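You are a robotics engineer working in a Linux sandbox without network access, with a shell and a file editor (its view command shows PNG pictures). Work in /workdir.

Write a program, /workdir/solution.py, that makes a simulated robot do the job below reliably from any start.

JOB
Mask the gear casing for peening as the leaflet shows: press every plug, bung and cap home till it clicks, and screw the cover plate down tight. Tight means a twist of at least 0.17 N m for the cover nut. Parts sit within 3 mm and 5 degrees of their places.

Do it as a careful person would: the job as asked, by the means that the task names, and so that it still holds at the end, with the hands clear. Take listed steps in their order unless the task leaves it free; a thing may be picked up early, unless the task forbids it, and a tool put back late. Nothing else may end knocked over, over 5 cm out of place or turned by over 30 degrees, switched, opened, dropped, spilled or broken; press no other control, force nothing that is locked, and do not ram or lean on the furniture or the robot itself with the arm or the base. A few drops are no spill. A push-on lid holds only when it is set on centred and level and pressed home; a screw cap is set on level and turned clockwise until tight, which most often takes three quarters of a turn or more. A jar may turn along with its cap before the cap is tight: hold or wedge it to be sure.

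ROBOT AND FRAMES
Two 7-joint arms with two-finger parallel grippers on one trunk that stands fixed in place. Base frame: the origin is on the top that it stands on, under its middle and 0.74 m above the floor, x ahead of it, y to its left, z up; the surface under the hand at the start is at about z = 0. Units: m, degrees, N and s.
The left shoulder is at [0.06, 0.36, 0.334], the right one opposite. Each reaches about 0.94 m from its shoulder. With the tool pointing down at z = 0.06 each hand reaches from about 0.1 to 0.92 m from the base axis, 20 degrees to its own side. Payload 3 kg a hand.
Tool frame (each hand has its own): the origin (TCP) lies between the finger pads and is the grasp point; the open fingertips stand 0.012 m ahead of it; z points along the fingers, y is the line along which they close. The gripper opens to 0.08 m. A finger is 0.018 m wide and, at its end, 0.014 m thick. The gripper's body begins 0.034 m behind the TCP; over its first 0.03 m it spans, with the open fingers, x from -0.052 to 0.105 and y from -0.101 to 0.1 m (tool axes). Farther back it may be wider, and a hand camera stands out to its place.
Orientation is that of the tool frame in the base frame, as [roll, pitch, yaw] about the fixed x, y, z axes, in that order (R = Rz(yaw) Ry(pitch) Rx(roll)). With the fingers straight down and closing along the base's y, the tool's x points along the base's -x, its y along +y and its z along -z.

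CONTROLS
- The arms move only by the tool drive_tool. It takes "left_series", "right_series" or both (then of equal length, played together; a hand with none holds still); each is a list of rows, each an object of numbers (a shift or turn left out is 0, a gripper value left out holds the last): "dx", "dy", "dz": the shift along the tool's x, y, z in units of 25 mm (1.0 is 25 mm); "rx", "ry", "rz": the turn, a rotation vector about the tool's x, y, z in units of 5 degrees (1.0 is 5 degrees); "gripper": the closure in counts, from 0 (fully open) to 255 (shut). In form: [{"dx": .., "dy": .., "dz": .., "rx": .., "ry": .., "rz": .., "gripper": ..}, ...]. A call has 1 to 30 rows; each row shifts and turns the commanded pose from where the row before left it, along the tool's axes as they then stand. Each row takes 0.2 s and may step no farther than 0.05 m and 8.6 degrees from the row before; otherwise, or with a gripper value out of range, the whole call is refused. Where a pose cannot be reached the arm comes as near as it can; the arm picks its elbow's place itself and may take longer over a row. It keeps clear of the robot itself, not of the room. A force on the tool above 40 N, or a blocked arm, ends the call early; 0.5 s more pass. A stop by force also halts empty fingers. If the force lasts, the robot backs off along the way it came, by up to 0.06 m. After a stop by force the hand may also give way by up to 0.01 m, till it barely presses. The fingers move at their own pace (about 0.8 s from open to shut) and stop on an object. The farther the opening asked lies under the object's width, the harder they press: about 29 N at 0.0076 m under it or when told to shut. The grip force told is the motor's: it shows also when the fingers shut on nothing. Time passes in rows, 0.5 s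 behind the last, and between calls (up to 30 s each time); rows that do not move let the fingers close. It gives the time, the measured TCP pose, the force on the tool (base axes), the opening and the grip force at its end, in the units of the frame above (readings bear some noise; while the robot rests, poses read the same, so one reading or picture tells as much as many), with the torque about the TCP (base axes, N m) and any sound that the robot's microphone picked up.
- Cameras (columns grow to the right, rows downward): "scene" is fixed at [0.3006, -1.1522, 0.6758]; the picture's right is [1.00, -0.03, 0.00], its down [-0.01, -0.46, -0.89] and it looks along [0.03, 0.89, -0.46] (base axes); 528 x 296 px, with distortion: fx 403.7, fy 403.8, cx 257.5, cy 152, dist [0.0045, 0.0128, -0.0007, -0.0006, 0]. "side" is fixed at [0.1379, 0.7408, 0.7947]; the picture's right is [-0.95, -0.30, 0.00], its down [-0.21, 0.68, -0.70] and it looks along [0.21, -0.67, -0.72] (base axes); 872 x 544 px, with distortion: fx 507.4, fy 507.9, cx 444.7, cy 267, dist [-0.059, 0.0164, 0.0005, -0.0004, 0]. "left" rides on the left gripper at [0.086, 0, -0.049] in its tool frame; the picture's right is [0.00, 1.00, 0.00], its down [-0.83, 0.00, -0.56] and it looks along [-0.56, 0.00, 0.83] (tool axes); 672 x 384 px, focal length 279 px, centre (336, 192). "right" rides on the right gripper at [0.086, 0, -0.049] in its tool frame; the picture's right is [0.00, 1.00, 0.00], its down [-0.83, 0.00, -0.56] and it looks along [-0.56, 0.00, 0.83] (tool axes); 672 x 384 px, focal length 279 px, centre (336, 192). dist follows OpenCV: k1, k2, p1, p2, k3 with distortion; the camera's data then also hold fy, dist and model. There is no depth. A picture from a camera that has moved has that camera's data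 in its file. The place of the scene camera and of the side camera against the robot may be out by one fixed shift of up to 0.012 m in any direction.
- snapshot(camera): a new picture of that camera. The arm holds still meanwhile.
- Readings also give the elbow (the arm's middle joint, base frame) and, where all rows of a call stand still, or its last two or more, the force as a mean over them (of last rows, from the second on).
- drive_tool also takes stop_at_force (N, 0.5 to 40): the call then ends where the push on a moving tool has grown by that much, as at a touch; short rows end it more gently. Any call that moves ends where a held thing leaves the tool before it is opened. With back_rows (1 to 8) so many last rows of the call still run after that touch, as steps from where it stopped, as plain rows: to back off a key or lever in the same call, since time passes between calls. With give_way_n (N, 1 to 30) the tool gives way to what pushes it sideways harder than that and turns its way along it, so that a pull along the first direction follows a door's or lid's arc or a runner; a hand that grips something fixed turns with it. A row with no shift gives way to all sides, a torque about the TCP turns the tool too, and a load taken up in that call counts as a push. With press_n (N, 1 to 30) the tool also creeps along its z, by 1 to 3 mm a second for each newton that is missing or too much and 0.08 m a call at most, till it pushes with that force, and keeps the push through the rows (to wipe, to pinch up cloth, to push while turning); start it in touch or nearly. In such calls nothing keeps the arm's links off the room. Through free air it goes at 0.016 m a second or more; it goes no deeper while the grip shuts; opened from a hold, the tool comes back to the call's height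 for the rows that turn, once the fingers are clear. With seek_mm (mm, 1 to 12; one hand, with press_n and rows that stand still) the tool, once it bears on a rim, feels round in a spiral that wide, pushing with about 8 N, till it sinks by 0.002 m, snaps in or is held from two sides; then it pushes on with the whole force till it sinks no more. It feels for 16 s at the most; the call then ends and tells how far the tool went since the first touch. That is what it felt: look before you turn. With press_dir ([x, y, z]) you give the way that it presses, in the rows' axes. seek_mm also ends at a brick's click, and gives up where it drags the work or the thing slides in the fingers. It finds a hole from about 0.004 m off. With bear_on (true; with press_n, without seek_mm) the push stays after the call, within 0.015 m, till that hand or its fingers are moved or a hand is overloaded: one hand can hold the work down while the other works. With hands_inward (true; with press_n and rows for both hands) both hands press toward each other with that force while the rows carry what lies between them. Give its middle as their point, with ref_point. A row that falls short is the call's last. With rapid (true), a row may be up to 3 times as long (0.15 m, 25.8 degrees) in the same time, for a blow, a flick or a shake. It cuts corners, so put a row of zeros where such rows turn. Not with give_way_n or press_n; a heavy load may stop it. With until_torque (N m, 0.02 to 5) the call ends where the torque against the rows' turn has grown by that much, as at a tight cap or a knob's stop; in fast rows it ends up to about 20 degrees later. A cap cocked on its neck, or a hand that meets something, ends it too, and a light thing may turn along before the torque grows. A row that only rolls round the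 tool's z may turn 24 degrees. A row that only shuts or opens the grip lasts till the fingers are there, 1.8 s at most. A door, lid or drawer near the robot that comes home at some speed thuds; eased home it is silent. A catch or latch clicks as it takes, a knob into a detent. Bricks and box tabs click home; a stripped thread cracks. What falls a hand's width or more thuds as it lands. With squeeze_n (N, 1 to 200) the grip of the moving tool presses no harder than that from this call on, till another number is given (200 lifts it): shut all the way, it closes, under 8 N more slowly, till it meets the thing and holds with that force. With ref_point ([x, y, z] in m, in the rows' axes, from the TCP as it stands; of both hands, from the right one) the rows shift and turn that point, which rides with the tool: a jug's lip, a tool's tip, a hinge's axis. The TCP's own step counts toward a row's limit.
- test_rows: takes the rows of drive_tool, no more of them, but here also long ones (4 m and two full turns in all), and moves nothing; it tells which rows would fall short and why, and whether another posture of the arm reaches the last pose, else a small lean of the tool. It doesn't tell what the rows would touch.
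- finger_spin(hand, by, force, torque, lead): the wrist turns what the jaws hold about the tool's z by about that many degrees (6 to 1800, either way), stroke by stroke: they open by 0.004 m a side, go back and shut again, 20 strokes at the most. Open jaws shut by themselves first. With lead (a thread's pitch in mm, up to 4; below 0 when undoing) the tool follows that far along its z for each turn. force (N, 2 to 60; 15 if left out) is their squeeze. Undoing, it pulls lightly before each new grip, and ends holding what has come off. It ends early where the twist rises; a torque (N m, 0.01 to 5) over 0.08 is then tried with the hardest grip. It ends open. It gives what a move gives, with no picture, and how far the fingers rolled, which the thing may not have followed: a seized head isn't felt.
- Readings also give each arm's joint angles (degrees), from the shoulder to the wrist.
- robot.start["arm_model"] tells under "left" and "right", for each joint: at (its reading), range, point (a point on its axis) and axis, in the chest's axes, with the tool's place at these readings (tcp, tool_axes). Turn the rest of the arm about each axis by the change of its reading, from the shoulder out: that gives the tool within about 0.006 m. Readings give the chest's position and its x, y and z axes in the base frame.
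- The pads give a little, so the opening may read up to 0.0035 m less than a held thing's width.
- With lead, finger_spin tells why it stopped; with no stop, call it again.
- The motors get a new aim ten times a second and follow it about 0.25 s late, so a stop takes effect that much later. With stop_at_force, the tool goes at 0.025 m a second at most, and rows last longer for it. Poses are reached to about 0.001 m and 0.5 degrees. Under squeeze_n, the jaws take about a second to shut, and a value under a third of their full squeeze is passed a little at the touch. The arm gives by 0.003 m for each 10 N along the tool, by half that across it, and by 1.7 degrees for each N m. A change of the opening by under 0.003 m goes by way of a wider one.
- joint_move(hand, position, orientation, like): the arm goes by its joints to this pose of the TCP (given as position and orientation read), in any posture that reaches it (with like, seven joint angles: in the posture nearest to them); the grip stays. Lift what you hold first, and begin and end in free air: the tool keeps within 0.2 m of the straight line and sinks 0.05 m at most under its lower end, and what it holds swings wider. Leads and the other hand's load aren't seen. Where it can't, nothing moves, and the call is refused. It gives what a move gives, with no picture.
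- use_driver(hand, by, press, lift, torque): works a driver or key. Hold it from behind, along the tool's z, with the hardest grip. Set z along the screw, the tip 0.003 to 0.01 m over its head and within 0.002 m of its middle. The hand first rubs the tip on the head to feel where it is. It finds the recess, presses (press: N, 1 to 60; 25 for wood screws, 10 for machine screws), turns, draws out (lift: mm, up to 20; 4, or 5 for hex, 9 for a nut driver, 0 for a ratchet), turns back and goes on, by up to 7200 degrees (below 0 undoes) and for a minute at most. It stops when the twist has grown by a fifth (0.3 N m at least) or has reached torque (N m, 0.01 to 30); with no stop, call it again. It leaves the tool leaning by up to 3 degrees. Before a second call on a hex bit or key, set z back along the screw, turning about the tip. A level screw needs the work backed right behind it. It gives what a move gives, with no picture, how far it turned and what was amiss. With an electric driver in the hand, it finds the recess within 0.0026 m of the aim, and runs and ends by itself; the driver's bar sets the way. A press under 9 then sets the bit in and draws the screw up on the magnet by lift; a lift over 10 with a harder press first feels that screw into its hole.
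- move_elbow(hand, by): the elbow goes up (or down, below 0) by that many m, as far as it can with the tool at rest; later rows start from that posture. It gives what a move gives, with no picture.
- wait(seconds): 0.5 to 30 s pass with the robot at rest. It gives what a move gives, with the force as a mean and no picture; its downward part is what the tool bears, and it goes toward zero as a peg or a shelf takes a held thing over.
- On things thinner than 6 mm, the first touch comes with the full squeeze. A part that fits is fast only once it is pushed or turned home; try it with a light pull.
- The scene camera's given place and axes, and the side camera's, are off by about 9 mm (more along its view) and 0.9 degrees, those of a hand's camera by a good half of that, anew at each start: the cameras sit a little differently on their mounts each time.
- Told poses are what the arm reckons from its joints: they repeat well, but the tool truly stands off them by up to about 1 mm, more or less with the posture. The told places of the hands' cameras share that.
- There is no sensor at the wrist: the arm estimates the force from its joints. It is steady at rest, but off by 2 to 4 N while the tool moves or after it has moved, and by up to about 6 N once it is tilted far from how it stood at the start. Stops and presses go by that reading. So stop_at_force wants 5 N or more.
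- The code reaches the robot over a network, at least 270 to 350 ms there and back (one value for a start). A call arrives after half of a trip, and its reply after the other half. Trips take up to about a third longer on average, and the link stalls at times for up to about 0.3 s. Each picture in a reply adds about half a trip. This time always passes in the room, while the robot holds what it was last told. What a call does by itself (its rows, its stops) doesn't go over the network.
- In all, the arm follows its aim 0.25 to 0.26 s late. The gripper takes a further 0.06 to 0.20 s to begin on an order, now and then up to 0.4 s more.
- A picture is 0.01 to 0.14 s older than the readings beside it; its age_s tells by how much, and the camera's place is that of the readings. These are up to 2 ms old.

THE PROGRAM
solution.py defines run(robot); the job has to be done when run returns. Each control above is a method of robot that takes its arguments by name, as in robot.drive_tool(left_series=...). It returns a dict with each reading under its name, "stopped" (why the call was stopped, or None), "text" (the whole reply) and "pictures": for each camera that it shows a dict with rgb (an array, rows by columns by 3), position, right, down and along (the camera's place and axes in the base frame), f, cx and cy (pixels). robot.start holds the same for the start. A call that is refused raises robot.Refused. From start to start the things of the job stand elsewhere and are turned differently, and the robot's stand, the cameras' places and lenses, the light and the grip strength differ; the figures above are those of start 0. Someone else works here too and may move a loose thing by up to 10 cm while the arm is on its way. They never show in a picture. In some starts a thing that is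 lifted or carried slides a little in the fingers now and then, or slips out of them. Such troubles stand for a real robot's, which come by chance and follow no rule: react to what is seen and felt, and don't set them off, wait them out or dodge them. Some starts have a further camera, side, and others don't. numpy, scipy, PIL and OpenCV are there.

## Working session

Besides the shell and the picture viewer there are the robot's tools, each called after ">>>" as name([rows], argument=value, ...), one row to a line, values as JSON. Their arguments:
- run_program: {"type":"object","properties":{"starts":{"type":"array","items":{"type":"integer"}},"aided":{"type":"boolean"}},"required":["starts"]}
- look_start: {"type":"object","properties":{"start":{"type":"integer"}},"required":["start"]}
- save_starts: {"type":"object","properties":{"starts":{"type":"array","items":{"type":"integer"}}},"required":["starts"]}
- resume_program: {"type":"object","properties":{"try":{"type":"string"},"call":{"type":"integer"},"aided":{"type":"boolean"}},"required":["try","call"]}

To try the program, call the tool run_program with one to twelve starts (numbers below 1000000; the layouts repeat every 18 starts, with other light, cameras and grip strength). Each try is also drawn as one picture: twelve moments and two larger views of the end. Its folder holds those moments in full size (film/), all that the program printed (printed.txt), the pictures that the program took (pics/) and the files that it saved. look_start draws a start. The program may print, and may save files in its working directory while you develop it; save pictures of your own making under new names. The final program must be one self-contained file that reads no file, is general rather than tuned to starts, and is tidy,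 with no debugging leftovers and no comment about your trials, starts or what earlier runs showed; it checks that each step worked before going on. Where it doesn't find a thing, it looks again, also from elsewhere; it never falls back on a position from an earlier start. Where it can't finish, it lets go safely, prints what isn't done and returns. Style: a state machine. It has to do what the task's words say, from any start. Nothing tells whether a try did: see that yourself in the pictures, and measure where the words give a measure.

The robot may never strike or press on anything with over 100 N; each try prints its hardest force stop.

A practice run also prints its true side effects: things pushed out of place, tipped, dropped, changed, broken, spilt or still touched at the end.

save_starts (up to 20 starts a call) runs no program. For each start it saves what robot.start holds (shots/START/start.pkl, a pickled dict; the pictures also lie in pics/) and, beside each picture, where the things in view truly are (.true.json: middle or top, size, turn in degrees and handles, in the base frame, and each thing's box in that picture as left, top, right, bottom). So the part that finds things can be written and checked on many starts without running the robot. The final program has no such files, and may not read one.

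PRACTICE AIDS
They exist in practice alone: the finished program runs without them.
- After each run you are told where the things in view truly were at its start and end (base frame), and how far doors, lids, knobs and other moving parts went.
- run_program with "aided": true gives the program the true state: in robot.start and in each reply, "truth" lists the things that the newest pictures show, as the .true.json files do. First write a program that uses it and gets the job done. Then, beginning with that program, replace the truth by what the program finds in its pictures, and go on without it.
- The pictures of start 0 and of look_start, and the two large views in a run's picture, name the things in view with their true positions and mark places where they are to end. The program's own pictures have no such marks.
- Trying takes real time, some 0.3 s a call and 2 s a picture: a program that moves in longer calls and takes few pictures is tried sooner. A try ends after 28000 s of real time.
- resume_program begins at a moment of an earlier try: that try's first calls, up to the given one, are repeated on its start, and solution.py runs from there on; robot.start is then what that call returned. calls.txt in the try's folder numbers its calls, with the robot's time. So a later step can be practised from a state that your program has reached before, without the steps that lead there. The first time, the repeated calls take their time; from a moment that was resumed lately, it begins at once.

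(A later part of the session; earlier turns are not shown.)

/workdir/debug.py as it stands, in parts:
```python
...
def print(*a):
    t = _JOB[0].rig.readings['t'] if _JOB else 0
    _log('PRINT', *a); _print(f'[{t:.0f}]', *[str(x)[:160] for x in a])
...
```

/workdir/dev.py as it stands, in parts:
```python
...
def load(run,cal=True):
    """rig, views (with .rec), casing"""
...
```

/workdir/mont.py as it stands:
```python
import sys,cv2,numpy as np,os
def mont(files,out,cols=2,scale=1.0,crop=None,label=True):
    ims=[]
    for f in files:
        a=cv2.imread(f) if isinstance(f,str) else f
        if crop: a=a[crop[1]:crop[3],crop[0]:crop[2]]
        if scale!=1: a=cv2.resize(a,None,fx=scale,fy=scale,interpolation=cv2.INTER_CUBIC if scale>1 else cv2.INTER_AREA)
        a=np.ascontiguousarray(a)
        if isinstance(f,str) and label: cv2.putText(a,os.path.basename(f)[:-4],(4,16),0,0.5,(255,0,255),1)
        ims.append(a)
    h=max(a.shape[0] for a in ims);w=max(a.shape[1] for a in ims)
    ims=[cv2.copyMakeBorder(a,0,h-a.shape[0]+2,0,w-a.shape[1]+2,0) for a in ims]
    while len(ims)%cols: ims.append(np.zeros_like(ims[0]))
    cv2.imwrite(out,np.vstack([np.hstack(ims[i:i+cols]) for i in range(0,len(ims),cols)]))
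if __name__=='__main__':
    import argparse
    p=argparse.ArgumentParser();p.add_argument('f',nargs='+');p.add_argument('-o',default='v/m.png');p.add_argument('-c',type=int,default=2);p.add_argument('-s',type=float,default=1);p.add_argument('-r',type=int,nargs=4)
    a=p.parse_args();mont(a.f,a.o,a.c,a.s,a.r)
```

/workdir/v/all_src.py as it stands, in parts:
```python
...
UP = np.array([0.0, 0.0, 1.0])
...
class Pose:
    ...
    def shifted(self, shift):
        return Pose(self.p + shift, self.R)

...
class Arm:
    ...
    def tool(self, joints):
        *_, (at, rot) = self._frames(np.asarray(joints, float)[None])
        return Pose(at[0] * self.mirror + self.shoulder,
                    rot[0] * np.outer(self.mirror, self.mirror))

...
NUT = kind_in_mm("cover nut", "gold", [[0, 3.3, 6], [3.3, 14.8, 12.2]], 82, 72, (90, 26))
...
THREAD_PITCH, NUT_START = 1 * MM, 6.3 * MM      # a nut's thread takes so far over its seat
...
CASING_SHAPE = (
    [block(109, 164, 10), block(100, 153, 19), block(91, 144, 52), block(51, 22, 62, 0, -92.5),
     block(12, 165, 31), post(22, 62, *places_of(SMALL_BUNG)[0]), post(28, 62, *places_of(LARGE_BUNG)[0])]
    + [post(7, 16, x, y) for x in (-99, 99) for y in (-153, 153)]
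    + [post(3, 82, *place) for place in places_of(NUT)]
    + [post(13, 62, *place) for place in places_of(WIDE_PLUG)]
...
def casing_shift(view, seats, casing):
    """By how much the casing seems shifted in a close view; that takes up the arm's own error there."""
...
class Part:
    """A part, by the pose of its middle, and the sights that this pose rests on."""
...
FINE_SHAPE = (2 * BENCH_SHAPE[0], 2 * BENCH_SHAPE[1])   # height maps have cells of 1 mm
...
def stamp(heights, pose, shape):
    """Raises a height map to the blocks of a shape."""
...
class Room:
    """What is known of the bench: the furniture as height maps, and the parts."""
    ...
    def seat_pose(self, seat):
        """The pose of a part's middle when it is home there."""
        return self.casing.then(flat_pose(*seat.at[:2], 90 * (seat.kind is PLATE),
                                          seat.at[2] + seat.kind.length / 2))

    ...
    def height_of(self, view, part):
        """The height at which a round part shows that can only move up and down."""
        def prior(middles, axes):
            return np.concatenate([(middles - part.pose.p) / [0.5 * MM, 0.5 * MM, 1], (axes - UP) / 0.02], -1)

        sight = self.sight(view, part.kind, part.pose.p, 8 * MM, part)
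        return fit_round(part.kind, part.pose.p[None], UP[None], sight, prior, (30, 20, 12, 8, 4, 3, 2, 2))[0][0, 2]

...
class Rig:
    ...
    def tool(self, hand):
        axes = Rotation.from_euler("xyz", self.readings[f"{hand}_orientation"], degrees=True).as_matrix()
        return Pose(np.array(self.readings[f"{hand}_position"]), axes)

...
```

```bash
cd /workdir && cat dev.py t42.py t43.py debug.py; cat src/c_things.py
```

```text
import glob,pickle,json,sys,time
_src=''.join(open(f).read() for f in sorted(glob.glob('/workdir/src/*.py')))
open('/workdir/v/all_src.py','w').write(_src)
exec(compile(_src,'/workdir/v/all_src.py','exec'))
from mont import mont
np.set_printoptions(suppress=True,precision=2,linewidth=170)
def tool_of(d,h): return Pose(np.array(d[h+'_position']),Rotation.from_euler('xyz',d[h+'_orientation'],degrees=True).as_matrix())
import PIL.Image,os
class FakeRobot:
    class Refused(Exception): pass
    def __init__(s,n): s.start=pickle.load(open(f'/workdir/shots/{n%18}/start.pkl','rb'))
def load(run,cal=True):
    """rig, views (with .rec), casing"""
    d=f'/workdir/runs/{run}';n=int(run.split('start')[1]); robot=FakeRobot(n)
    if os.path.exists(d+'/start.pkl'): robot.start=pickle.load(open(d+'/start.pkl','rb'))
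    rig=Rig(robot);V=[];casing=None
    files=sorted(f for f in glob.glob(d+'/pics/*.png') if not os.path.basename(f).startswith('000'))
    recs=pickle.load(open(d+'/views.pkl','rb'))
    assert len(files)==len(recs),(len(files),len(recs))
    if cal and os.path.exists(d+'/cal.pkl'):
        c=pickle.load(open(d+'/cal.pkl','rb'));casing=Pose(*c['casing'])
        for h in HANDS: rig.cameras[h].mount=Pose(*c['mounts'][h])
    class Lazy(list):
        def __getitem__(s,i):
            if isinstance(i,slice): return [s[j] for j in range(len(s))[i]]
            v=list.__getitem__(s,i)
            if isinstance(v,tuple):
                f,r=v; rig.readings.update(r['readings'])
                v=rig.view(r['hand'],dict(r['picture'],rgb=np.array(PIL.Image.open(f).convert('RGB'))));v.rec=r;s[i]=v
            return v
        def __iter__(s): return (s[i] for i in range(len(s)))
    V=Lazy(zip(files,recs));V.recs=recs
    V.first=[rig.view(h,robot.start['pictures'][h]) for h in HANDS]
    return rig,V,casing
def outline_on(rgb,mask,col=(255,0,255),s=1):
    a=cv2.resize(rgb,None,fx=s,fy=s,interpolation=cv2.INTER_CUBIC) if s!=1 else rgb.copy()
    m=cv2.resize(mask.astype(np.float32),None,fx=s,fy=s,interpolation=cv2.INTER_LINEAR)>0.5
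    cs,_=cv2.findContours(m.astype(np.uint8),cv2.RETR_LIST,cv2.CHAIN_APPROX_NONE); cv2.drawContours(a,cs,-1,col,1); return a
def bgr(a): return np.ascontiguousarray(a[...,::-1])
def truth(s):
    T={}
    for f in glob.glob(f'/workdir/shots/{s}/pics/*.true.json'):
        for t in json.load(open(f))['things']: T[(t['name'],tuple(t['centre']))]=t
    return list(T.values())
KIND={k.name:k for k in KINDS}
def rect(v,z,x0,x1,y0,y1,k=2,origin=(0,0),grid=20):
    X,Y=np.meshgrid(np.arange(x0,x1,1/k),np.arange(y0,y1,1/k),indexing='ij')
    px,d=v.project(np.stack([X/1000+origin[0],Y/1000+origin[1],X*0+z/1000],-1))
    a=cv2.remap(bgr(v.rgb),px[...,0].astype(np.float32),px[...,1].astype(np.float32),cv2.INTER_CUBIC)
    for x in range(-1000,1000,grid):
        if x0<=x<x1: a[int((x-x0)*k),::4]=(255,0,255); cv2.putText(a,str(x),(0,int((x-x0)*k)),0,0.35,(0,255,255))
        if y0<=x<y1: a[::4,int((x-y0)*k)]=(255,0,255); cv2.putText(a,str(x),(int((x-y0)*k),10),0,0.3,(0,255,255))
    return a
def compare(room,s):
    T=truth(s);used=set();out=[]
    for t in T:
        c=[(np.linalg.norm(p.pose.p-t['centre']),i) for i,p in enumerate(room.loose) if p.kind.name==t['name']]
        d,i=min(c) if c else (1,None)
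        if d>0.02: out.append(f"MISS {t['name']} {t['centre']} t{t['tilt']}"); continue
        used.add(i);p=room.loose[i];e=(p.pose.p-t['centre'])*1000
        if d>0.0035 or abs(p.tilt-t['tilt'])>6: out.append(f"{t['name']} {t['centre']} e{np.round(e,1)} t{t['tilt']}/{p.tilt:.0f} n{len(p.sights)}")
    for i,p in enumerate(room.loose):
        if i not in used: out.append(f"extra {p.kind.name} {np.round(p.pose.p*1000)} t{p.tilt:.0f} n{len(p.sights)}")
    return out
def hpic(room,h=None):
    h=room.heights() if h is None else h
    return cv2.applyColorMap(np.uint8(np.clip(np.sqrt(np.maximum(h,0)/0.2),0,1)*255),cv2.COLORMAP_TURBO)
SURVEYS={0:'012_start0',**{s:f'017_start{s}' for s in range(1,6)},**{s:f'018_start{s}' for s in range(6,18)}}
def surveyed(s):
    rig,V,casing=load(SURVEYS[s]); vs=V[-14:]
    vs.sort(key=lambda v:v.tool.p[2]>0.25); vs=vs[:6]+V.first+vs[6:]
    room=Room();room.casing=casing;ok=room.furnish(vs);room.surveyed=True
    room.detect(vs);room.detect_plate(vs)
    return rig,room,vs,ok
# scores of shows_at in the views taken after release
from dev import *
import sys
out=[]
for run in sorted(os.path.basename(d) for d in glob.glob('runs/02[45]_start*'))[int(sys.argv[1])::2]:
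    rig,V,casing=load(run)
    room=Room(); room.casing=casing; room.ground=np.zeros(FINE_SHAPE,np.float32); stamp(room.ground,casing,CASING_SHAPE); room.floor=cv2.morphologyEx(room.ground, cv2.MORPH_OPEN, np.ones((27, 27), np.uint8))
    for j,r in enumerate(V.recs):
        if r['state']=='release' and r['part']!='cover plate':
            v=V[j]; k=KIND[r['part']]
            seat=min((s for s in room.seats if s.kind is k),key=lambda s:np.linalg.norm((room.seat_pose(s).p-v.tool.p)[:2]))
            pose=room.seat_pose(seat).shifted(UP*NUT_START*(k is NUT))
            own=next((p for p in room.fitted if np.linalg.norm(p.pose.p-pose.p)<9*MM),None)
            M=pose.p+np.array(list(product((0,-1.2,1.2),(0,-1.2,1.2),[0])))*MM; sc,sh=room.match([v],k,M,np.tile(UP,(9,1)),own); sc=[sc.max()]
            if not own: room.fitted.append(Part(k,pose))
            out.append((round(sc[0],2),round(sh[0],2),run,j,k.name))
            V[j]=None
out.sort()
for o in out[:8]: print(*o)
for k in KINDS[1:]: a=np.array([o[:2] for o in out if o[4]==k.name]); print(k.name,len(a),np.percentile(a[:,0],[0,10,50]),np.percentile(a[:,1],[0,10,50]))
from dev import *
def crop(v,kind,pose,S=4,H=40):
    px=np.rint(v.project(pose.p)[0]).astype(int)
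    yy,xx=np.indices(v.shade.shape); P=np.c_[xx.ravel(),yy.ravel()].astype(float)
    m=(Part(kind,pose).misses(v,P)<0).reshape(v.shade.shape)
    bl=v.blind(kind.colour,P).reshape(v.shade.shape)
    a=outline_on(bgr(v.rgb),m,s=S)
    b=np.zeros_like(v.rgb); b[bl]=(120,0,0); b[v.cover(kind.colour)[0]>0.5]+=np.uint8([0,200,200]); b=outline_on(cv2.resize(b,None,fx=S,fy=S,interpolation=cv2.INTER_NEAREST),cv2.resize(m.astype(np.float32),None,fx=S,fy=S)>0.5)
    f=lambda a:cv2.getRectSubPix(a,(2*H*S,2*H*S),(float(px[0]*S),float(px[1]*S)))
    return np.vstack([f(a),f(b)])
if __name__=='__main__':
  ims=[]
  for run,j in (('025_start46',68),('024_start36',60),('024_start39',97),('025_start51',23),('024_start39',56)):
    rig,V,casing=load(run); room=Room(); room.casing=casing
    v=V[j];k=KIND[V.recs[j]['part']]
    seat=min((s for s in room.seats if s.kind is k),key=lambda s:np.linalg.norm((room.seat_pose(s).p-v.tool.p)[:2]))
    ims.append(crop(v,k,room.seat_pose(seat).shifted(UP*NUT_START*(k is NUT))))
  cv2.imwrite('v/a.png',np.hstack(ims))


# ======================= development harness (not part of the final program)
import pickle as _pickle, time as _time, traceback as _tb
np.set_printoptions(suppress=True, precision=1, linewidth=200)
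_L = []
_VIEWS = []
_JOB = []
def _log(*a):
    _L.append(' '.join(str(x) for x in a))
def _flush():
    open('log.txt', 'w').write('\n'.join(_L) + '\n')
    _pickle.dump(_VIEWS, open('views.pkl', 'wb'))
_print = print
def print(*a):
    t = _JOB[0].rig.readings['t'] if _JOB else 0
    _log('PRINT', *a); _print(f'[{t:.0f}]', *[str(x)[:160] for x in a])
_call = Rig.call
_N = [0]
def _mm(v): return np.array(v) * 1000
def _TGT(self, h, k, control):
    return np.array(k['position']) if control == 'joint_move' else self.aims[h].p if control != 'drive_tool' else reduce(Pose.then, map(step_of, k[h + '_series']), self.aims[h]).p
def _wrapcall(self, control, **k):
    h = k.get('hand') or k.get('camera') or ('left' if 'left_series' in k else 'right' if 'right_series' in k else None)
    try:
        r = _call(self, control, **k)
    except Halted as e:
        _log('   REFUSED', control, h, str(e)[:300]); raise
    _N[0] += 1
    if self.readings['t'] > (260 if _STOP else 2400): _print('WATCHDOG'); raise SystemError
    R = self.readings
    if control == 'snapshot':
        _VIEWS.append(dict(n=_N[0], hand=h, state=_JOB[1], picture={a: b for a, b in r['pictures'][h].items() if a != 'rgb'},
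                           readings={a: b for a, b in R.items() if a not in ('pictures', 'arm_model', 'text')}, part=_JOB[0].part and _JOB[0].part.kind.name, before=_JOB[0].held and (_JOB[0].held.p, _JOB[0].held.R)))
        _log(f'  {_N[0]} snapshot {h}')
    elif control != 'wait':
        extra = [l.replace('; the commanded pose is now the measured one', '').replace('stopped in row', 'STOP').replace(' hand)', ')').replace('tool went since the first touch', 'went')[:150] for l in r['text'].split('\n') if l and not l.startswith(('left_', 'right_', 'chest', 't:', 'left joints', 'right joints', 'stops so far'))]
        opts = {a: (round(b, 2) if isinstance(b, float) else b) for a, b in k.items() if a not in ('hand', 'position', 'orientation', 'like', 'left_series', 'right_series', 'press_dir')}
        n = len(k.get(h + '_series', [])) if h else 0
        drift = ''
        if control == 'joint_move': drift = 'd%.0f' % abs(np.array(k['like']) - R[h + '_joint angles']).max()
        _log(f"  {_N[0]} t{R['t']:.1f} {control[:5]}{n or ''} {h[0]}", _mm(R[h + '_position']), 'q', np.round(R[h + '_joint angles']).astype(int), drift,
             'F', np.array(R[h + '_ft_force']), 'g%.1f/%.0f' % (R[h + '_gripper_width'] * 1000, R[h + '_gripper_force']), 'e', _mm(R[h + '_position'] - _TGT(self, h, k, control)), opts or '', *extra)
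    return r
Rig.call = _wrapcall
def _wrapstate(name):
    f = getattr(Job, name)
    def g(self):
        _JOB[:] = [self, name]
        if name in _STOP: raise SystemError
        _log(name.upper(), self.part.kind.name if self.part and name not in ('choose', 'search') else '')
        t = _time.process_time(); s = f(self)
        if name in ('survey', 'search', 'examine'):
            _log('  casing', _mm(self.room.casing.p), round(heading(self.room.casing.R[:, 0]), 2))
            for p in self.room.loose:
                if name != 'examine' or np.linalg.norm(p.pose.p - self.part.pose.p) < 0.11:
                    _log('   ', p.kind.name, _mm(p.pose.p), 't%.0f n%d' % (p.tilt, len(p.sights)), '%.1f' % p.proof if p.proof else '')
        if name == 'survey':
            _pickle.dump(dict(casing=(self.room.casing.p, self.room.casing.R), mounts={h: (c.mount.p, c.mount.R) for h, c in self.rig.cameras.items()}), open('cal.pkl', 'wb'))
        if name in ('choose', 'approach') and self.plan and s in (State.APPROACH, State.GRIP):
            pl = self.plan; gr = pl.part.pose.inverse().then(pl.pick.tool)
            _log('  plan', pl.hand, pl.part.kind.name, _mm(pl.part.pose.p), 't%.0f' % pl.part.tilt, '->', _mm(pl.target.p), 'cost %.1f %.1f %.1f' % (pl.cost, pl.pick.cost, pl.place.cost),
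                 'th%.0f o%.1f z%.1f w%.0f' % (angle_between(-gr.R[:, 2], UP), np.hypot(*gr.p[:2]) * 1000, (gr.p[2] + pl.part.kind.length / 2) * 1000, (pl.pick.opening - pl.part.kind.width) * 1000), 'cpu %.1f' % (_time.process_time() - t))
        if name in ('grip', 'carry') and self.held is not None:
            _log('  held', _mm(self.held.p), 'lean %.1f %.1f' % (np.degrees(np.arctan2(self.held.R[0, 2], -self.held.R[2, 2])), np.degrees(self.held.R[1, 2])), 'shift' if name == 'carry' else '', _mm(self.shift) if name == 'carry' and self.plan.seat else '')
            if name == 'carry': _VIEWS[-1]['held'] = (self.part.kind.name, self.held.p, self.held.R)
        if name in ('grip', 'carry', 'set', 'release', 'press', 'tighten', 'approach') and self.rig.readings.get('truth'):
            T = self.rig.readings['truth']; T = T['things'] if isinstance(T, dict) else T
            tool = self.rig.tool(self.hand)
            c = [x for x in T if x['name'] == self.part.kind.name]
            if c:
                x = min(c, key=lambda x: np.linalg.norm(np.array(x['centre']) - (tool.p if self.held is not None else self.part.pose.p if name in ('approach', 'grip') else self.plan.target.p)))
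                _log('    TRUE', _mm(x['centre']), 'tilt', x.get('tilt'), 'tool', _mm(tool.local(x['centre'])) if self.held is not None else '', 'est', _mm(self.part.pose.p) if name == 'approach' else '')
        return s
    setattr(Job, name, g)
for _s in State:
    if _s is not State.DONE: _wrapstate(_s.name.lower())
def _spy(owner, name, fmt):
    f = getattr(owner, name) if owner else globals()[name]
    def g(*a, **k):
        r = f(*a, **k); _log('   ', name, fmt(a, r)); return r
    if owner: setattr(owner, name, g)
    else: globals()[name] = g
_spy(Job, 'stroke', lambda a, r: (round(r), a[2]))
_spy(None, 'calibrate', lambda a, r: r[1])
_spy(Room, 'in_hand', lambda a, r: r is not None)
_spy(Room, 'shows_at', lambda a, r: (a[2].name, r))
def run(robot):
    try:
        _pickle.dump({a: b for a, b in dict(robot.start).items() if a != 'truth'}, open('start.pkl', 'wb'))
        Job(robot).run()
    except SystemError:
        pass
    except Exception:
        _log(_tb.format_exc()); _print(_tb.format_exc()[-900:])
    finally:
        _flush()
        try:
            job = _JOB[0]; T = job.rig.readings.get('truth') or []; T = T['things'] if isinstance(T, dict) else T
            if T: _print('tilts', ' '.join('%s:%s' % (x['name'].replace(' ', '')[:7], x.get('tilt')) for x in T if (x.get('tilt') or 0) > 1))
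        except Exception:
            pass


# ----------------------------------------------------- parts and casing

@dataclass(frozen=True, eq=False)
class Kind:
    """A kind of part. Its own frame has z along its axis, from the end that goes in first."""
    name: str
    colour: str
    rings: np.ndarray      # from, to and radius of the cylinders that make it up
    entry: float           # height of its lower end when it first meets its seat
    seated: float          # the same when it is home
    lying: tuple = ()      # tilts at which it may be found lying; it can be laid down at the first

    @property
    def length(self):
        return self.rings[-1, 1]

    @property
    def radius(self):
        return self.rings[:, 2].max()

    @property
    def handle(self):
        """The cylinder that is gripped."""
        return self.rings[np.argmax(self.rings[:, 1] - self.rings[:, 0])]

    @property
    def width(self):
        return 2 * self.handle[2]


def kind_in_mm(name, colour, rings, entry, seated, lying=()):
    return Kind(name, colour, np.array(rings) * MM, entry * MM, seated * MM, lying)


PLATE_HALF = np.array([23, 51, 5]) * MM
PLATE = kind_in_mm("cover plate", "black", [[0, 10, 23]], 82, 62)
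NUT = kind_in_mm("cover nut", "gold", [[0, 3.3, 6], [3.3, 14.8, 12.2]], 82, 72, (90, 26))
SMALL_BUNG = kind_in_mm("small bung", "orange", [[0, 10, 13.5], [10, 13.6, 20], [13.6, 32, 9.1], [32, 33, 8]],
                        62, 52, (57, 120))
LARGE_BUNG = kind_in_mm("large bung", "green", [[0, 10, 19.6], [10, 13.6, 26], [13.6, 32, 9.1], [32, 33, 8]],
                        62, 52, (57, 132))
WIDE_PLUG = kind_in_mm("wide plug", "blue", [[0, 3, 6.1], [3, 10, 7.1], [10, 13.6, 11.5], [13.6, 33, 8]],
                       62, 52, (101, 65))
STUD_CAP = kind_in_mm("stud cap", "gold", [[0, 20.5, 7.5], [20.5, 22, 6]], 74, 56, (90,))
SMALL_PLUG = kind_in_mm("small plug", "red", [[0, 3, 2.6], [3, 10, 3.7], [10, 13.6, 8], [13.6, 32, 6], [32, 33, 5]],
                        62, 52, (96, 62))
THREAD_PITCH, NUT_START = 1 * MM, 6.3 * MM      # a nut's thread takes so far over its seat

# The leaflet's steps in order, with the places in the casing's frame (mm) and each hole's radius.
LEAFLET = [
    (PLATE, [(0, -92.5)], 0),
    (NUT, [(-34.5, -92.5), (34.5, -92.5)], 0),
    (SMALL_BUNG, [(0, -13)], 14.75),
    (LARGE_BUNG, [(0, 67)], 20.7),
    (WIDE_PLUG, [(-23, 127), (23, 127)], 7.1),
    (STUD_CAP, [(-70.3, -36.4), (70.3, -36.4), (-70.3, 73.4), (70.3, 73.4)], 0),
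    (SMALL_PLUG, [(-73, -127), (73, -127), (-74, 21), (74, 21), (-72, 127), (72, 127)], 3.85)]
KINDS = [kind for kind, _, _ in LEAFLET]
HOLE_EDGE_Z, WINDOW_Z = 60.4 * MM, 61.6 * MM
WINDOW_HALF = np.array([21.7, 12.7]) * MM


@dataclass(eq=False)
class Seat:
    """A place on the casing where one part belongs."""
    kind: Kind
    at: np.ndarray
    hole: float
    filled: bool = False
    done: bool = False

    def outline(self):
        """Points on the edge of the dark opening here, and the way outward from each."""
        if self.kind is PLATE:
            ways = np.repeat([[1, 0, 0], [-1, 0, 0], [0, 1, 0], [0, -1, 0]], 6, axis=0)
            along = ways[:, [1, 0, 2]] * np.tile(np.linspace(-0.65, 0.65, 6), 4)[:, None]
            return (ways + along) * np.r_[WINDOW_HALF, 0] + np.r_[self.at[:2], WINDOW_Z], ways
        count = 0 if not self.hole else 16 if self.hole < 10 * MM else 28
        ways = turn(2, np.arange(count) * 360 / max(count, 1))[:, :, 0]
        return ways * self.hole + np.r_[self.at[:2], HOLE_EDGE_Z], ways


def make_seats():
    return [Seat(kind, np.array([x * MM, y * MM, kind.seated]), hole * MM)
            for kind, places, hole in LEAFLET for x, y in places]


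def block(half_x, half_y, top, x=0, y=0):
    """An upright block from sizes in mm, as its outline and the height of its top."""
    corners = np.array([[1, 1, 0], [-1, 1, 0], [-1, -1, 0], [1, -1, 0]]) * [half_x, half_y, 0]
    return (corners + [x, y, 0]) * MM, top * MM


def post(radius, top, x=0, y=0):
    return (turn(2, np.arange(0, 360, 20))[:, :, 0] * radius + [x, y, 0]) * MM, top * MM


def places_of(kind):
    return LEAFLET[KINDS.index(kind)][1]


CASING_SHAPE = (
    [block(109, 164, 10), block(100, 153, 19), block(91, 144, 52), block(51, 22, 62, 0, -92.5),
     block(12, 165, 31), post(22, 62, *places_of(SMALL_BUNG)[0]), post(28, 62, *places_of(LARGE_BUNG)[0])]
    + [post(7, 16, x, y) for x in (-99, 99) for y in (-153, 153)]
    + [post(3, 82, *place) for place in places_of(NUT)]
    + [post(13, 62, *place) for place in places_of(WIDE_PLUG)]
    + [post(*size, *place) for place in places_of(STUD_CAP) for size in ((9.5, 56), (4, 74))]
    + [post(9.5, 62, *place) for place in places_of(SMALL_PLUG)])
TRAY_SHAPE = ([block(124, 114, 4)] + [block(2.5, 114, 9.5, x, 0) for x in (-122, 122)]
              + [block(124, 2.5, 9.5, 0, y) for y in (-112, 112)])
RACK_SHAPE = ([block(74.5, 71.5, 12)] + [post(8, 22, x, y) for x in (-48.5, -2) for y in (-46, 0, 46)]
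              + [post(11.5, 22, 48, y) for y in (-29, 29)])
# What the hand has to keep off of the robot itself: an arm's foot, and the foot of the camera mast.
FOOT_SHAPE = [post(100, 155)]
MAST_SHAPE = [post(53, 56), block(86, 27, 106, -15), post(30, 900, -10)]
# The leaflet leans back from its lower edge, which lies along the y of its frame.
STAND_SHAPE = [block(100 - x / 2, 212, min(12 + 1.75 * x, 275), 100 + x / 2) for x in range(0, 160, 2)]
```

```bash
cd /workdir && cat > t49.py <<'E'
# height_of over the views after tighten
from dev import *
import sys
out=[]
runs=sorted(os.path.basename(d) for d in glob.glob('runs/02[4-9]_start*')+glob.glob('runs/03?_start*') if os.path.exists(d+'/views.pkl'))
for run in runs[int(sys.argv[1])::2]:
    try: rig,V,casing=load(run)
    except Exception as e: print(run,'skip'); continue
    room=Room(); room.casing=casing; room.ground=np.zeros(FINE_SHAPE,np.float32); stamp(room.ground,casing,CASING_SHAPE); room.floor=cv2.morphologyEx(room.ground, cv2.MORPH_OPEN, np.ones((27, 27), np.uint8))
    idx=[j for j,r in enumerate(V.recs) if r['state']=='tighten']
    res=[]
    for j in idx[:8]:
        v=V[j]
        seat=min((s for s in room.seats if s.kind is NUT),key=lambda s:np.linalg.norm((room.seat_pose(s).p-v.tool.p)[:2]))
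        pose=room.seat_pose(seat).shifted(UP*NUT_START)
        part=Part(NUT,pose)
        h=room.height_of(v,part)-room.seat_pose(seat).p[2]
        sh=casing_shift(v,room.seats,casing)
        res.append(f"{j}:{h*1000:.1f}({sh[0]*1000:.1f},{sh[1]*1000:.1f},{sh[2]*1000:.1f})")
        V[j]=None
    print(run,*res)
E
(OMP_NUM_THREADS=1 python3 t49.py 0 > v/o0.txt &  OMP_NUM_THREADS=1 python3 t49.py 1 > v/o1.txt; wait); sort v/o0.txt v/o1.txt | sed 's/([^)]*)//g'; grep start100 v/o0.txt v/o1.txt
```

```text
024_start30 24:5.5 25:-0.5 29:6.7 30:1.4
024_start31 49:6.5 50:1.5 54:6.2 55:0.1
024_start32 29:6.8 30:1.7 34:6.0 35:0.8
024_start33 24:5.3 25:-1.0 29:5.5 30:0.6
024_start34 28:6.8 29:2.2 30:1.0 31:2.3 32:1.0 33:2.0 37:6.4 38:1.6
024_start35 24:5.9 25:0.7 29:5.1 30:-0.9
024_start36 24:4.9 25:-0.9 29:5.3 30:0.0
024_start37 27:5.7 28:0.7 29:0.4 30:0.8 35:5.2 36:-0.4 37:-0.9 38:-0.5
024_start38 39:5.8 40:0.5 44:6.2 45:0.5
024_start39 39:6.5 40:1.1 44:5.9 45:0.6
024_start40 23:6.2 24:1.1 28:6.1 29:-0.0
024_start41 40:6.0 41:0.6
025_start42 39:5.0 40:-1.0 44:6.2 45:0.7
025_start43 36:5.6 37:0.1 41:5.7 42:0.5
025_start44 24:5.6 25:-0.4 29:6.5 30:1.3
025_start45 35:5.9 36:0.7 40:6.4 41:1.0
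025_start46 24:6.2 25:1.5 29:5.8 30:0.2
025_start47 24:5.2 25:-0.6 29:6.6 30:1.2
025_start48 24:5.7 25:-0.6 29:6.3 30:1.3
025_start49 35:6.1 36:0.7 40:5.7 41:-0.1
025_start50 24:6.3 25:0.9 29:5.6 30:0.4
025_start51 56:5.9 57:0.4
025_start52 67:5.7 68:-0.5 72:6.1 73:1.6
025_start59 39:6.2 40:1.3 61:6.1 62:0.4
026_start53 24:7.3 25:1.3 29:5.8 30:-0.5
026_start54 24:5.6 25:-0.5 29:6.0 30:0.9
026_start55 57:6.3 58:0.6 65:5.6 66:-0.6
026_start56 24:5.5 25:-0.3 29:5.9 30:0.6
026_start57 24:6.1 25:1.0 29:6.4 30:0.8
026_start58 23:6.7 24:0.9 28:6.0 29:-0.0
026_start60 28:5.7 29:-0.6 33:6.4 34:0.4
026_start61 24:5.5 25:-0.5 29:6.2 30:0.8
026_start62 24:5.0 25:-0.7 29:5.9 30:0.6
026_start63 24:5.9 25:0.7 29:5.4 30:-0.2
026_start69 24:6.3 25:0.8 29:5.7 30:0.8
027_start100 39:7.1 40:2.9 41:1.3 42:2.5 43:1.3 44:2.4 45:1.4 46:2.7
027_start101 24:5.3 25:-0.8 29:6.4 30:0.9
027_start102 24:5.4 25:-0.7 31:6.2 32:0.7
027_start103 28:6.9 29:1.3 33:6.4 34:0.6
027_start104 26:6.4 27:1.4 31:6.1 32:0.7
027_start105 24:7.0 25:1.9 29:6.0 30:1.2
027_start106 24:5.2 25:0.5 29:5.8 30:0.1
027_start107 24:6.5 25:1.1 29:5.6 30:-0.1
027_start108 24:5.5 25:-0.5 29:6.7 30:1.1
027_start109 24:7.1 25:1.8 29:6.2 30:0.1
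v/o1.txt:027_start100 39:7.1(0.1,-1.3,0.0) 40:2.9(-0.2,-1.3,0.0) 41:1.3(0.2,-1.3,0.0) 42:2.5(-0.2,-1.1,0.0) 43:1.3(0.3,-1.4,0.0) 44:2.4(0.0,-1.2,0.0) 45:1.4(-0.1,-1.3,0.0) 46:2.7(-0.4,-1.2,0.0)
```

```bash
cd /workdir && python3 - <<'E'
s=open('t49.py').read()
s=s.replace("""        part=Part(NUT,pose)
        h=room.height_of(v,part)-room.seat_pose(seat).p[2]
        sh=casing_shift(v,room.seats,casing)
        res.append(f"{j}:{h*1000:.1f}({sh[0]*1000:.1f},{sh[1]*1000:.1f},{sh[2]*1000:.1f})")""",
"""        sh=casing_shift(v,room.seats,casing)
        h0=room.height_of(v,Part(NUT,pose))-room.seat_pose(seat).p[2]
        h=room.height_of(v,Part(NUT,pose.shifted(sh)))-room.seat_pose(seat).p[2]
        res.append(f"{j}:{h0*1000:.1f}/{h*1000:.1f}[z{v.tool.p[2]*1000:.0f}]")""")
open('t49.py','w').write(s)
E
(OMP_NUM_THREADS=1 python3 t49.py 0 > v/o0.txt &  OMP_NUM_THREADS=1 python3 t49.py 1 > v/o1.txt; wait); sort v/o0.txt v/o1.txt | cut -c1-150; cat src/d_camera.py | sed -n '/^def casing_shift/,/^def [a-z_]*(/p'
```

```text
024_start30 24:5.5/4.8[z119] 25:-0.5/-1.5[z150] 29:6.7/6.2[z120] 30:1.4/0.7[z150]
024_start31 49:6.5/6.2[z120] 50:1.5/0.8[z150] 54:6.2/5.7[z120] 55:0.1/-0.1[z150]
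024_start32 29:6.8/6.4[z120] 30:1.7/1.3[z150] 34:6.0/5.6[z119] 35:0.8/0.4[z150]
024_start33 24:5.3/5.0[z119] 25:-1.0/-1.4[z150] 29:5.5/5.2[z119] 30:0.6/-0.1[z150]
024_start34 28:6.8/6.5[z119] 29:2.2/1.7[z150] 30:1.0/0.6[z115] 31:2.3/1.8[z150] 32:1.0/0.5[z115] 33:2.0/1.5[z150] 37:6.4/6.1[z119] 38:1.6/0.8[z150]
024_start35 24:5.9/5.8[z119] 25:0.7/0.2[z150] 29:5.1/5.1[z119] 30:-0.9/-0.9[z150]
024_start36 24:4.9/5.0[z119] 25:-0.9/-1.1[z150] 29:5.3/5.4[z119] 30:0.0/0.1[z150]
024_start37 27:5.7/5.6[z119] 28:0.7/0.1[z150] 29:0.4/0.1[z113] 30:0.8/0.3[z150] 35:5.2/5.0[z119] 36:-0.4/-1.1[z150] 37:-0.9/-1.1[z112] 38:-0.5/-1.1[z1
024_start38 39:5.8/5.7[z119] 40:0.5/0.1[z150] 44:6.2/6.2[z119] 45:0.5/0.6[z150]
024_start39 39:6.5/6.2[z119] 40:1.1/0.8[z150] 44:5.9/5.8[z119] 45:0.6/0.4[z150]
024_start40 23:6.2/6.3[z119] 24:1.1/1.1[z151] 28:6.1/5.8[z119] 29:-0.0/-0.1[z150]
024_start41 40:6.0/6.0[z120] 41:0.6/0.4[z149]
025_start42 39:5.0/4.9[z119] 40:-1.0/-0.9[z150] 44:6.2/6.1[z120] 45:0.7/0.5[z149]
025_start43 36:5.6/6.1[z119] 37:0.1/0.8[z150] 41:5.7/5.5[z119] 42:0.5/0.0[z150]
025_start44 24:5.6/5.1[z119] 25:-0.4/-1.1[z150] 29:6.5/6.0[z120] 30:1.3/0.6[z150]
025_start45 35:5.9/5.7[z119] 36:0.7/0.3[z150] 40:6.4/6.2[z120] 41:1.0/0.6[z150]
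025_start46 24:6.2/6.1[z119] 25:1.5/1.1[z151] 29:5.8/5.6[z119] 30:0.2/0.1[z151]
025_start47 24:5.2/5.1[z119] 25:-0.6/-0.8[z150] 29:6.6/6.4[z119] 30:1.2/0.6[z150]
025_start48 24:5.7/5.3[z119] 25:-0.6/-0.8[z150] 29:6.3/6.2[z119] 30:1.3/0.9[z150]
025_start49 35:6.1/6.1[z119] 36:0.7/0.9[z150] 40:5.7/5.6[z119] 41:-0.1/0.1[z149]
025_start50 24:6.3/6.1[z119] 25:0.9/0.6[z150] 29:5.6/5.3[z119] 30:0.4/-0.0[z151]
025_start51 56:5.9/5.7[z119] 57:0.4/0.1[z150]
025_start52 67:5.7/5.0[z119] 68:-0.5/-1.1[z150] 72:6.1/5.8[z119] 73:1.6/0.7[z150]
025_start59 39:6.2/6.2[z119] 40:1.3/1.4[z150] 61:6.1/6.0[z120] 62:0.4/0.2[z150]
026_start53 24:7.3/6.9[z120] 25:1.3/1.1[z150] 29:5.8/5.4[z119] 30:-0.5/-0.7[z150]
026_start54 24:5.6/5.2[z119] 25:-0.5/-1.0[z149] 29:6.0/5.7[z119] 30:0.9/0.3[z150]
026_start55 57:6.3/6.1[z119] 58:0.6/0.5[z150] 65:5.6/5.2[z119] 66:-0.6/-1.0[z150]
026_start56 24:5.5/5.5[z119] 25:-0.3/-0.2[z150] 29:5.9/6.2[z119] 30:0.6/0.7[z150]
026_start57 24:6.1/6.0[z119] 25:1.0/0.9[z150] 29:6.4/5.8[z119] 30:0.8/0.2[z150]
026_start58 23:6.7/6.6[z120] 24:0.9/0.7[z150] 28:6.0/5.9[z119] 29:-0.0/-0.1[z150]
026_start60 28:5.7/5.3[z120] 29:-0.6/-0.9[z150] 33:6.4/6.2[z119] 34:0.4/0.3[z150]
026_start61 24:5.5/5.3[z119] 25:-0.5/-0.8[z150] 29:6.2/5.9[z119] 30:0.8/0.5[z150]
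026_start62 24:5.0/5.2[z119] 25:-0.7/-0.8[z151] 29:5.9/5.8[z119] 30:0.6/0.3[z150]
026_start63 24:5.9/6.1[z120] 25:0.7/0.8[z150] 29:5.4/5.4[z119] 30:-0.2/0.1[z150]
026_start69 24:6.3/6.2[z119] 25:0.8/0.7[z149] 29:5.7/5.4[z119] 30:0.8/0.2[z150]
027_start100 39:7.1/6.6[z119] 40:2.9/1.7[z150] 41:1.3/0.8[z116] 42:2.5/1.5[z150] 43:1.3/0.7[z116] 44:2.4/1.5[z150] 45:1.4/0.7[z116] 46:2.7/1.5[z150]
027_start101 24:5.3/5.0[z119] 25:-0.8/-1.1[z150] 29:6.4/5.9[z120] 30:0.9/0.3[z150]
027_start102 24:5.4/5.2[z120] 25:-0.7/-1.2[z151] 31:6.2/6.2[z120] 32:0.7/0.2[z150]
027_start103 28:6.9/6.5[z119] 29:1.3/1.0[z150] 33:6.4/6.0[z119] 34:0.6/0.3[z150]
027_start104 26:6.4/6.2[z120] 27:1.4/0.9[z151] 31:6.1/5.9[z119] 32:0.7/0.1[z150]
027_start105 24:7.0/6.5[z119] 25:1.9/1.2[z150] 29:6.0/5.7[z119] 30:1.2/0.5[z150]
027_start106 24:5.2/4.9[z119] 25:0.5/-0.9[z150] 29:5.8/5.6[z119] 30:0.1/-0.3[z150]
027_start107 24:6.5/6.1[z120] 25:1.1/0.6[z150] 29:5.6/5.1[z119] 30:-0.1/-0.8[z149]
027_start108 24:5.5/5.2[z120] 25:-0.5/-1.2[z150] 29:6.7/6.3[z119] 30:1.1/0.5[z150]
027_start109 24:7.1/6.7[z120] 25:1.8/0.9[z150] 29:6.2/5.5[z120] 30:0.1/-1.0[z150]
def casing_shift(view, seats, casing):
    """By how much the casing seems shifted in a close view; that takes up the arm's own error there."""
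    points, ways = open_edges(seats)
    points, ways = casing.place(points), ways @ casing.R.T
    covered = grown(np.any(list(view.masks.values()), axis=0), 3).view(np.uint8)
    steep = unit(view.pose.p - points)[:, 2] > 0.62
    chosen = steep & (map_coordinates(covered, view.project(points)[0].T[::-1], order=0) == 0)
    points, ways, shift = points[chosen], ways[chosen], np.zeros(3)
    for reach in (5, 3, 2) if len(points) else ():
        found, pixels, normal = view.edges(points + shift, ways, reach, view.shade)

        def misfit(values):
            moved, _ = view.project(points[found] + np.r_[values, 0] * MM)
            return np.r_[((moved - pixels) * normal).sum(1), values]

        shift[:2] = least_squares(misfit, shift[:2] / MM, loss="cauchy", f_scale=0.7).x * MM
    return shift


def calibrate(views, seats, casing):
```

```bash
cd /workdir && cat ed.py sl.sh; grep -n "PRESS stud cap" -A9 runs/027_start103/log.txt | cut -c1-230 | head -70
```

```text
def sub(f,a,b,n=1):
    f='/workdir/src/'+f
    s=open(f).read(); assert a in s,(f,a); open(f,'w').write(s.replace(a,b,n))
def cut(f,a,z,b):
    """replace from start of a up to start of z"""
    f='/workdir/src/'+f
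    s=open(f).read(); i=s.index(a); j=len(s) if z is None else s.index(z,i); open(f,'w').write(s[:i]+b+s[j:])
#!/bin/bash
# sl.sh run from_line to_line
sed -n "$2,$3p" /workdir/runs/$1/log.txt | grep -v snapshot | sed -E "s/ e \[[^]]*\]//; s/ q \[[^]]*\]//; s/the force on the tool changed by as much as was asked/FSTOP/; s/; the commanded.*//; s/stop_at_force/saf/; s/ +/ /g; s/\[ /[/g" | cut -c1-170
516:PRESS stud cap
517-  304 t699.2 joint r [476.2  80.5 139.6] q [ 29  27  14 114  18  44  50] d0 F [ 0.7  0.9 -0.2] g22.9/0 e [-0.2 -0.2 -0.4] 
518-  305 t701.0 joint r [410.9 132.8 150.4] q [ 55  23   0 115   0  41  54] d1 F [-1.4  2.1  1.3] g22.9/0 e [ 0.6 -0.1  0.4] 
519-  306 t702.5 drive3 r [410.2 133.  105.1] q [ 55  28   0 115   0  36  54]  F [-0.2  1.4  1.7] g0.0/18 e [-0.1  0.1  0.1] 
520-  307 t705.5 drive11 r [410.4 133.8  92. ] q [ 55  30   0 115   0  35  54]  F [-5.6 -2.6 17.6] g0.0/18 e [0.1 0.9 7.9] {'stop_at_force': 22} heard: snap
521-  308 t706.9 drive3 r [410.5 134.2  92. ] q [ 55  30   0 115   0  35  54]  F [-6.1 -4.9 23.9] g0.0/17 e [ 0.2  1.3 10.1] {'stop_at_force': 30}
522-  309 t708.6 drive4 r [410.1 132.6 150.5] q [ 54  23   0 115   0  41  54]  F [ 0.8 -0.6 -0.1] g0.0/17 e [-0.2 -0.3  0.5] 
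523-PRINT The stud cap hasn't clicked home.
524-    TRUE [410. 132.  69.] tilt 0 tool  est 
525-EXAMINE stud cap
--
562:PRESS stud cap
563-  328 t751.4 joint r [270.  133.7 150. ] q [ 69  14  -2 130   1  36  67] d1 F [-1.9  0.7  1.6] g22.9/0 e [ 0.3  0.8 -0. ] 
564-  329 t752.8 drive3 r [269.8 132.8 104.8] q [ 69  20  -2 130   1  30  67]  F [ 2.2  0.5 -0.9] g0.0/17 e [ 0.1 -0.1 -0.2] 
565-  330 t755.9 drive11 r [269.6 133.4  91. ] q [ 69  22  -2 130   1  28  67]  F [-1.1 -4.6 17.4] g0.0/18 e [-0.1  0.5  6.9] {'stop_at_force': 22}
566-  331 t757.4 drive3 r [269.6 133.9  91. ] q [ 69  22  -2 130   1  28  67]  F [-1.2 -3.1 19.4] g0.0/18 e [-0.1  1.   9.1] {'stop_at_force': 30}
567-  332 t759.0 drive4 r [269.3 132.7 150.2] q [ 68  14  -2 130   0  36  67]  F [ 0.1 -0.1 -1.9] g0.0/17 e [-0.4 -0.2  0.2] 
568-    TRUE [270. 132.  67.] tilt 0 tool  est 
569-CHOOSE 
570-  plan right stud cap [580.    1.   11.1] t1 -> [269.7 242.7  67. ] cost 2.4 0.6 1.0 th0 o0.0 z13.6 w18 cpu 0.5
571-APPROACH stud cap
--
600:PRESS stud cap
601-  346 t787.8 joint r [270.1 242.8 150.1] q [ 75  28  -5 107   3  44  69] d0 F [ 1.4 -0.2  1.2] g23.7/0 e [0.4 0.1 0.1] 
602-  347 t789.2 drive3 r [269.3 242.9 105.6] q [ 75  33  -4 107   4  40  69]  F [-0.4  0.7  2.1] g0.0/17 e [-0.4  0.2  0.6] 
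603-  348 t792.3 drive11 r [270.1 243.4  91. ] q [ 74  35  -4 107   4  38  68]  F [-2.9 -3.3 12.8] g0.0/18 e [0.4 0.7 6.9] {'stop_at_force': 22}
604-  349 t793.7 drive3 r [270.2 243.9  90.9] q [ 74  35  -4 107   4  38  68]  F [-3.4 -3.7 18.4] g0.0/17 e [0.5 1.2 9. ] {'stop_at_force': 30}
605-  350 t795.4 drive4 r [269.8 243.  150.5] q [ 74  28  -4 107   3  44  69]  F [ 1.2  0.8 -0.2] g0.0/18 e [0.1 0.3 0.5] 
606-    TRUE [270. 243.  67.] tilt 0 tool  est 
607-CHOOSE 
608-  plan right stud cap [506.6  15.7  10.8] t1 -> [410.3 242.7  67. ] cost 2.3 0.3 1.1 th0 o0.0 z15.1 w18 cpu 0.4
609-APPROACH stud cap
--
637:PRESS stud cap
638-  363 t823.1 drive3 r [410.3 242.4 104.7] q [58 42  2 91 -2 47 16]  F [1.5 1.1 2.4] g0.0/15 e [ 0.  -0.3 -0.3] 
639-  364 t826.2 drive11 r [410.1 242.9  91. ] q [58 43  2 91 -2 46 16]  F [-2.4 -6.6 15.4] g0.0/15 e [-0.2  0.2  6.9] {'stop_at_force': 22}
640-  365 t827.6 drive3 r [410. 243.  91.] q [58 43  2 91 -2 46 16]  F [-4.1 -9.9 18.5] g0.0/15 e [-0.3  0.3  9.1] {'stop_at_force': 30}
641-  366 t829.2 drive4 r [410.9 242.6 149.5] q [58 38  3 91 -2 51 16]  F [-0.9 -1.  -0.5] g0.0/15 e [ 0.6 -0.1 -0.5] 
642-    TRUE [410. 243.  67.] tilt 0 tool  est 
643-CHOOSE 
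644-  plan right stud cap [409.9 132.9  68.1] t2 -> [410.3 132.9  67. ] cost 2.8 1.0 1.0 th0 o0.0 z13.6 w10 cpu 0.4
645-APPROACH stud cap
646-  367 t831.4 joint r [410.7 133.  149.9] q [ 59  24  -5 114   5  43  51] d1 F [0.6 3.4 0.5] g0.0/15 e [ 0.8  0.1 -0.1] 
--
675:PRESS stud cap
676-  381 t856.4 drive3 r [409.9 132.9 104.8] q [ 55  28   0 115   0  36  55]  F [0.5 0.5 0. ] g0.0/16 e [-0.4  0.  -0.2] 
677-  382 t859.5 drive11 r [410.1 133.4  90.6] q [ 55  30   0 115   0  35  55]  F [-1.8 -2.5 15.3] g0.0/16 e [-0.2  0.5  6.5] {'stop_at_force': 22}
678-  383 t861.1 drive4 r [410.  132.9 150.1] q [ 54  23   0 115   0  41  55]  F [ 1.2 -0.8 -1.1] g0.0/16 e [-0.3  0.   0.1] 
679-    TRUE [410. 132.  67.] tilt 0 tool  est 
680-CHOOSE 
681-  plan right small plug [484.4 287.2  16.7] t1 -> [412.9  42.3  68.5] cost 2.8 1.5 0.2 th0 o1.5 z28.7 w18 cpu 0.5
682-APPROACH small plug
683-  384 t867.8 joint r [483.9 287.3 150. ] q [  54   54    5   63   -4   63 -166] d4 F [-0.3  0.3 -0.6] g0.0/16 e [-0.4  0.2  0. ] 
684-  385 t869.5 drive4 r [482.9 285.5  79.2] q [  55   60    3   63   -4   57 -167]  F [ 0.  -0.1  1.1] g30.0/0 e [-0.3 -0.5  0.4] 
```

```bash
cd /workdir && cat src/h_rig.py
```

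```text
# ------------------------------------------------------------------ moving

ROW_NAMES = ("dx", "dy", "dz", "rx", "ry", "rz")
ROW_TIME, ROW_SHIFT, ROW_TURN, MOST_ROWS = 0.2, 25 * MM, 5.0, 30
FULL_OPENING = 80 * MM
CONTACT_SPEED, CAREFUL_SPEED, FREE_SPEED = 0.008, 0.025, 0.15


class Halted(Exception):
    """A move was refused, found no way, or was stopped by something."""


def closure(opening):
    """A row that only moves the fingers."""
    return {"gripper": round(255 * (1 - np.clip(opening / FULL_OPENING, 0, 1)))}


def step_of(row):
    """The shift and turn that a row stands for."""
    values = np.array([row.get(name, 0.0) for name in ROW_NAMES])
    return Pose(values[:3] * ROW_SHIFT, from_rotvec(np.radians(values[3:] * ROW_TURN)))


def rows_between(start, end, speed, opening=None):
    """Rows along the straight line between two poses."""
    shift, spin = (end.p - start.p) @ start.R, to_rotvec(start.R.T @ end.R)
    count = int(np.ceil(max(np.linalg.norm(shift) / (speed * ROW_TIME), np.degrees(np.linalg.norm(spin)) / 7) - 0.01))
    fingers = {} if opening is None else closure(opening)
    return [dict(zip(ROW_NAMES, np.r_[shift @ from_rotvec(spin * row / count) / ROW_SHIFT / count,
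                                      np.degrees(spin) / ROW_TURN / count].tolist()), **fingers)
            for row in range(count)]


def twist(degrees, lead=0.0):
    """Rows that turn the tool clockwise about its z, while it follows a thread of that lead."""
    count = int(abs(degrees) / 23) + 1
    return [{"rz": degrees / count / ROW_TURN, "dz": degrees / count / 360 * lead / ROW_SHIFT}] * count


class Rig:
    """The robot: its readings, its hand cameras and its moves."""

    def __init__(self, robot):
        self.robot, self.readings = robot, dict(robot.start)
        chest = np.array(robot.start["chest position"])
        self.arms = {hand: Arm(hand, robot.start["arm_model"][hand], chest) for hand in HANDS}
        self.cameras = {hand: Camera(hand, robot.start["pictures"][hand], self.tool(hand)) for hand in HANDS}
        self.aims = {hand: self.tool(hand) for hand in HANDS}      # the commanded poses, from which rows start
        self.clicked = False                                       # a part has clicked home, and not out again

    def call(self, control, **arguments):
        try:
            reply = getattr(self.robot, control)(**arguments)
        except self.robot.Refused as refusal:
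            raise Halted(str(refusal)) from None
        self.readings.update(reply)
        for sound in re.findall("snap|pop", " ".join(re.findall("heard:.*", reply["text"]))):
            self.clicked = sound == "snap"
        return reply

    def tool(self, hand):
        axes = Rotation.from_euler("xyz", self.readings[f"{hand}_orientation"], degrees=True).as_matrix()
        return Pose(np.array(self.readings[f"{hand}_position"]), axes)

    def opening(self, hand):
        return self.readings[f"{hand}_gripper_width"]

    @property
    def joints(self):
        return {hand: np.array(self.readings[f"{hand}_joint angles"]) for hand in HANDS}

    def view(self, hand, picture):
        """A picture that was taken at the present readings."""
        camera, balls = self.cameras[hand], [MAST_BALLS]
        for name, arm in self.arms.items():
            links = np.c_[arm.balls(self.joints[name])[0], BALL_RADIUS]
            balls += [arm.foot, links[:WRIST.start] if name == hand else links]
        tool = Pose(self.tool(hand).p, axes_of(picture) @ camera.told.R.T)
        return View(camera, tool, self.opening(hand), picture["rgb"], np.vstack(balls))

    def look(self, hand):
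        return self.view(hand, self.call("snapshot", camera=hand)["pictures"][hand])

    def drive(self, hand, rows, **options):
        """Plays rows till they end or are stopped; gives why they were stopped, or None."""
        for first in range(0, len(rows), MOST_ROWS):
            some = rows[first:first + MOST_ROWS]
            stopped = self.call("drive_tool", **{f"{hand}_series": some}, **options)["stopped"]
            self.aims[hand] = reduce(Pose.then, map(step_of, some), self.aims[hand])
            if stopped or "press_n" in options or self.lag(hand) > 15 * MM:
                self.aims[hand] = self.tool(hand)
                return stopped
        return None

    def lag(self, hand):
        return np.linalg.norm(self.tool(hand).p - self.aims[hand].p)

    def glide(self, hand, pose, opening=None):
        """Moves straight to a pose through free air, while the fingers go to that opening."""
        stopped = self.drive(hand, rows_between(self.aims[hand], pose, FREE_SPEED, opening) + [{}])
        if stopped or np.linalg.norm(self.tool(hand).p - pose.p) > 5 * MM:
            raise Halted(stopped or "the hand fell short")

    def lower(self, hand, pose, slow_over, force, opening=None):
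        """Moves over a pose and straight down to it, slowly at the end; a push of that force ends it."""
        drop = max(self.aims[hand].p[2] - pose.p[2] - 4 * MM, 0)
        over, near = pose.shifted(UP * drop), pose.shifted(UP * min(slow_over, drop))
        rows = (rows_between(self.aims[hand], over, CAREFUL_SPEED if drop > slow_over else CONTACT_SPEED, opening)
                + rows_between(over, near, CAREFUL_SPEED) + rows_between(near, pose, CONTACT_SPEED))
        self.drive(hand, rows + [{}], stop_at_force=force)

    def lift(self, hand, height, opening=None, then=None):
        """Sets the fingers to an opening, moves straight up to a height, and on to a point."""
        aim = self.aims[hand]
        top = aim.shifted(UP * max(height - aim.p[2], 0))
        rows = ([] if opening is None else [closure(opening)]) + rows_between(aim, top, FREE_SPEED)
        if then is not None:
            rows += rows_between(top, Pose(then, top.R), FREE_SPEED)
        if rows:
            self.drive(hand, rows + [{}])

    def travel(self, hand, goal, space):
        """Brings an arm into a posture by a way that is clear of the room and of the robot."""
        start = self.joints[hand]
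        if abs(start - goal).max() < 3:
            return
        route = space.route(hand, start, goal, self.joints[other_hand(hand)])
        if route is None:
            raise Halted("there is no clear way")
        for stop in route:
            self._swing(hand, stop)

    def _swing(self, hand, joints, halvings=2):
        """A straight move of the joints; one that is refused is tried in halves."""
        pose = self.arms[hand].tool(joints)
        try:
            reply = self.call("joint_move", hand=hand, position=pose.p.tolist(), like=joints.tolist(),
                              orientation=Rotation.from_matrix(pose.R).as_euler("xyz", degrees=True).tolist())
        except Halted:
            if not halvings:
                raise
            for stop in ((self.joints[hand] + joints) / 2, joints):
                self._swing(hand, stop, halvings - 1)
        else:
            self.aims[hand] = self.tool(hand) if reply["stopped"] else pose
            if reply["stopped"]:
                raise Halted(reply["stopped"])
```

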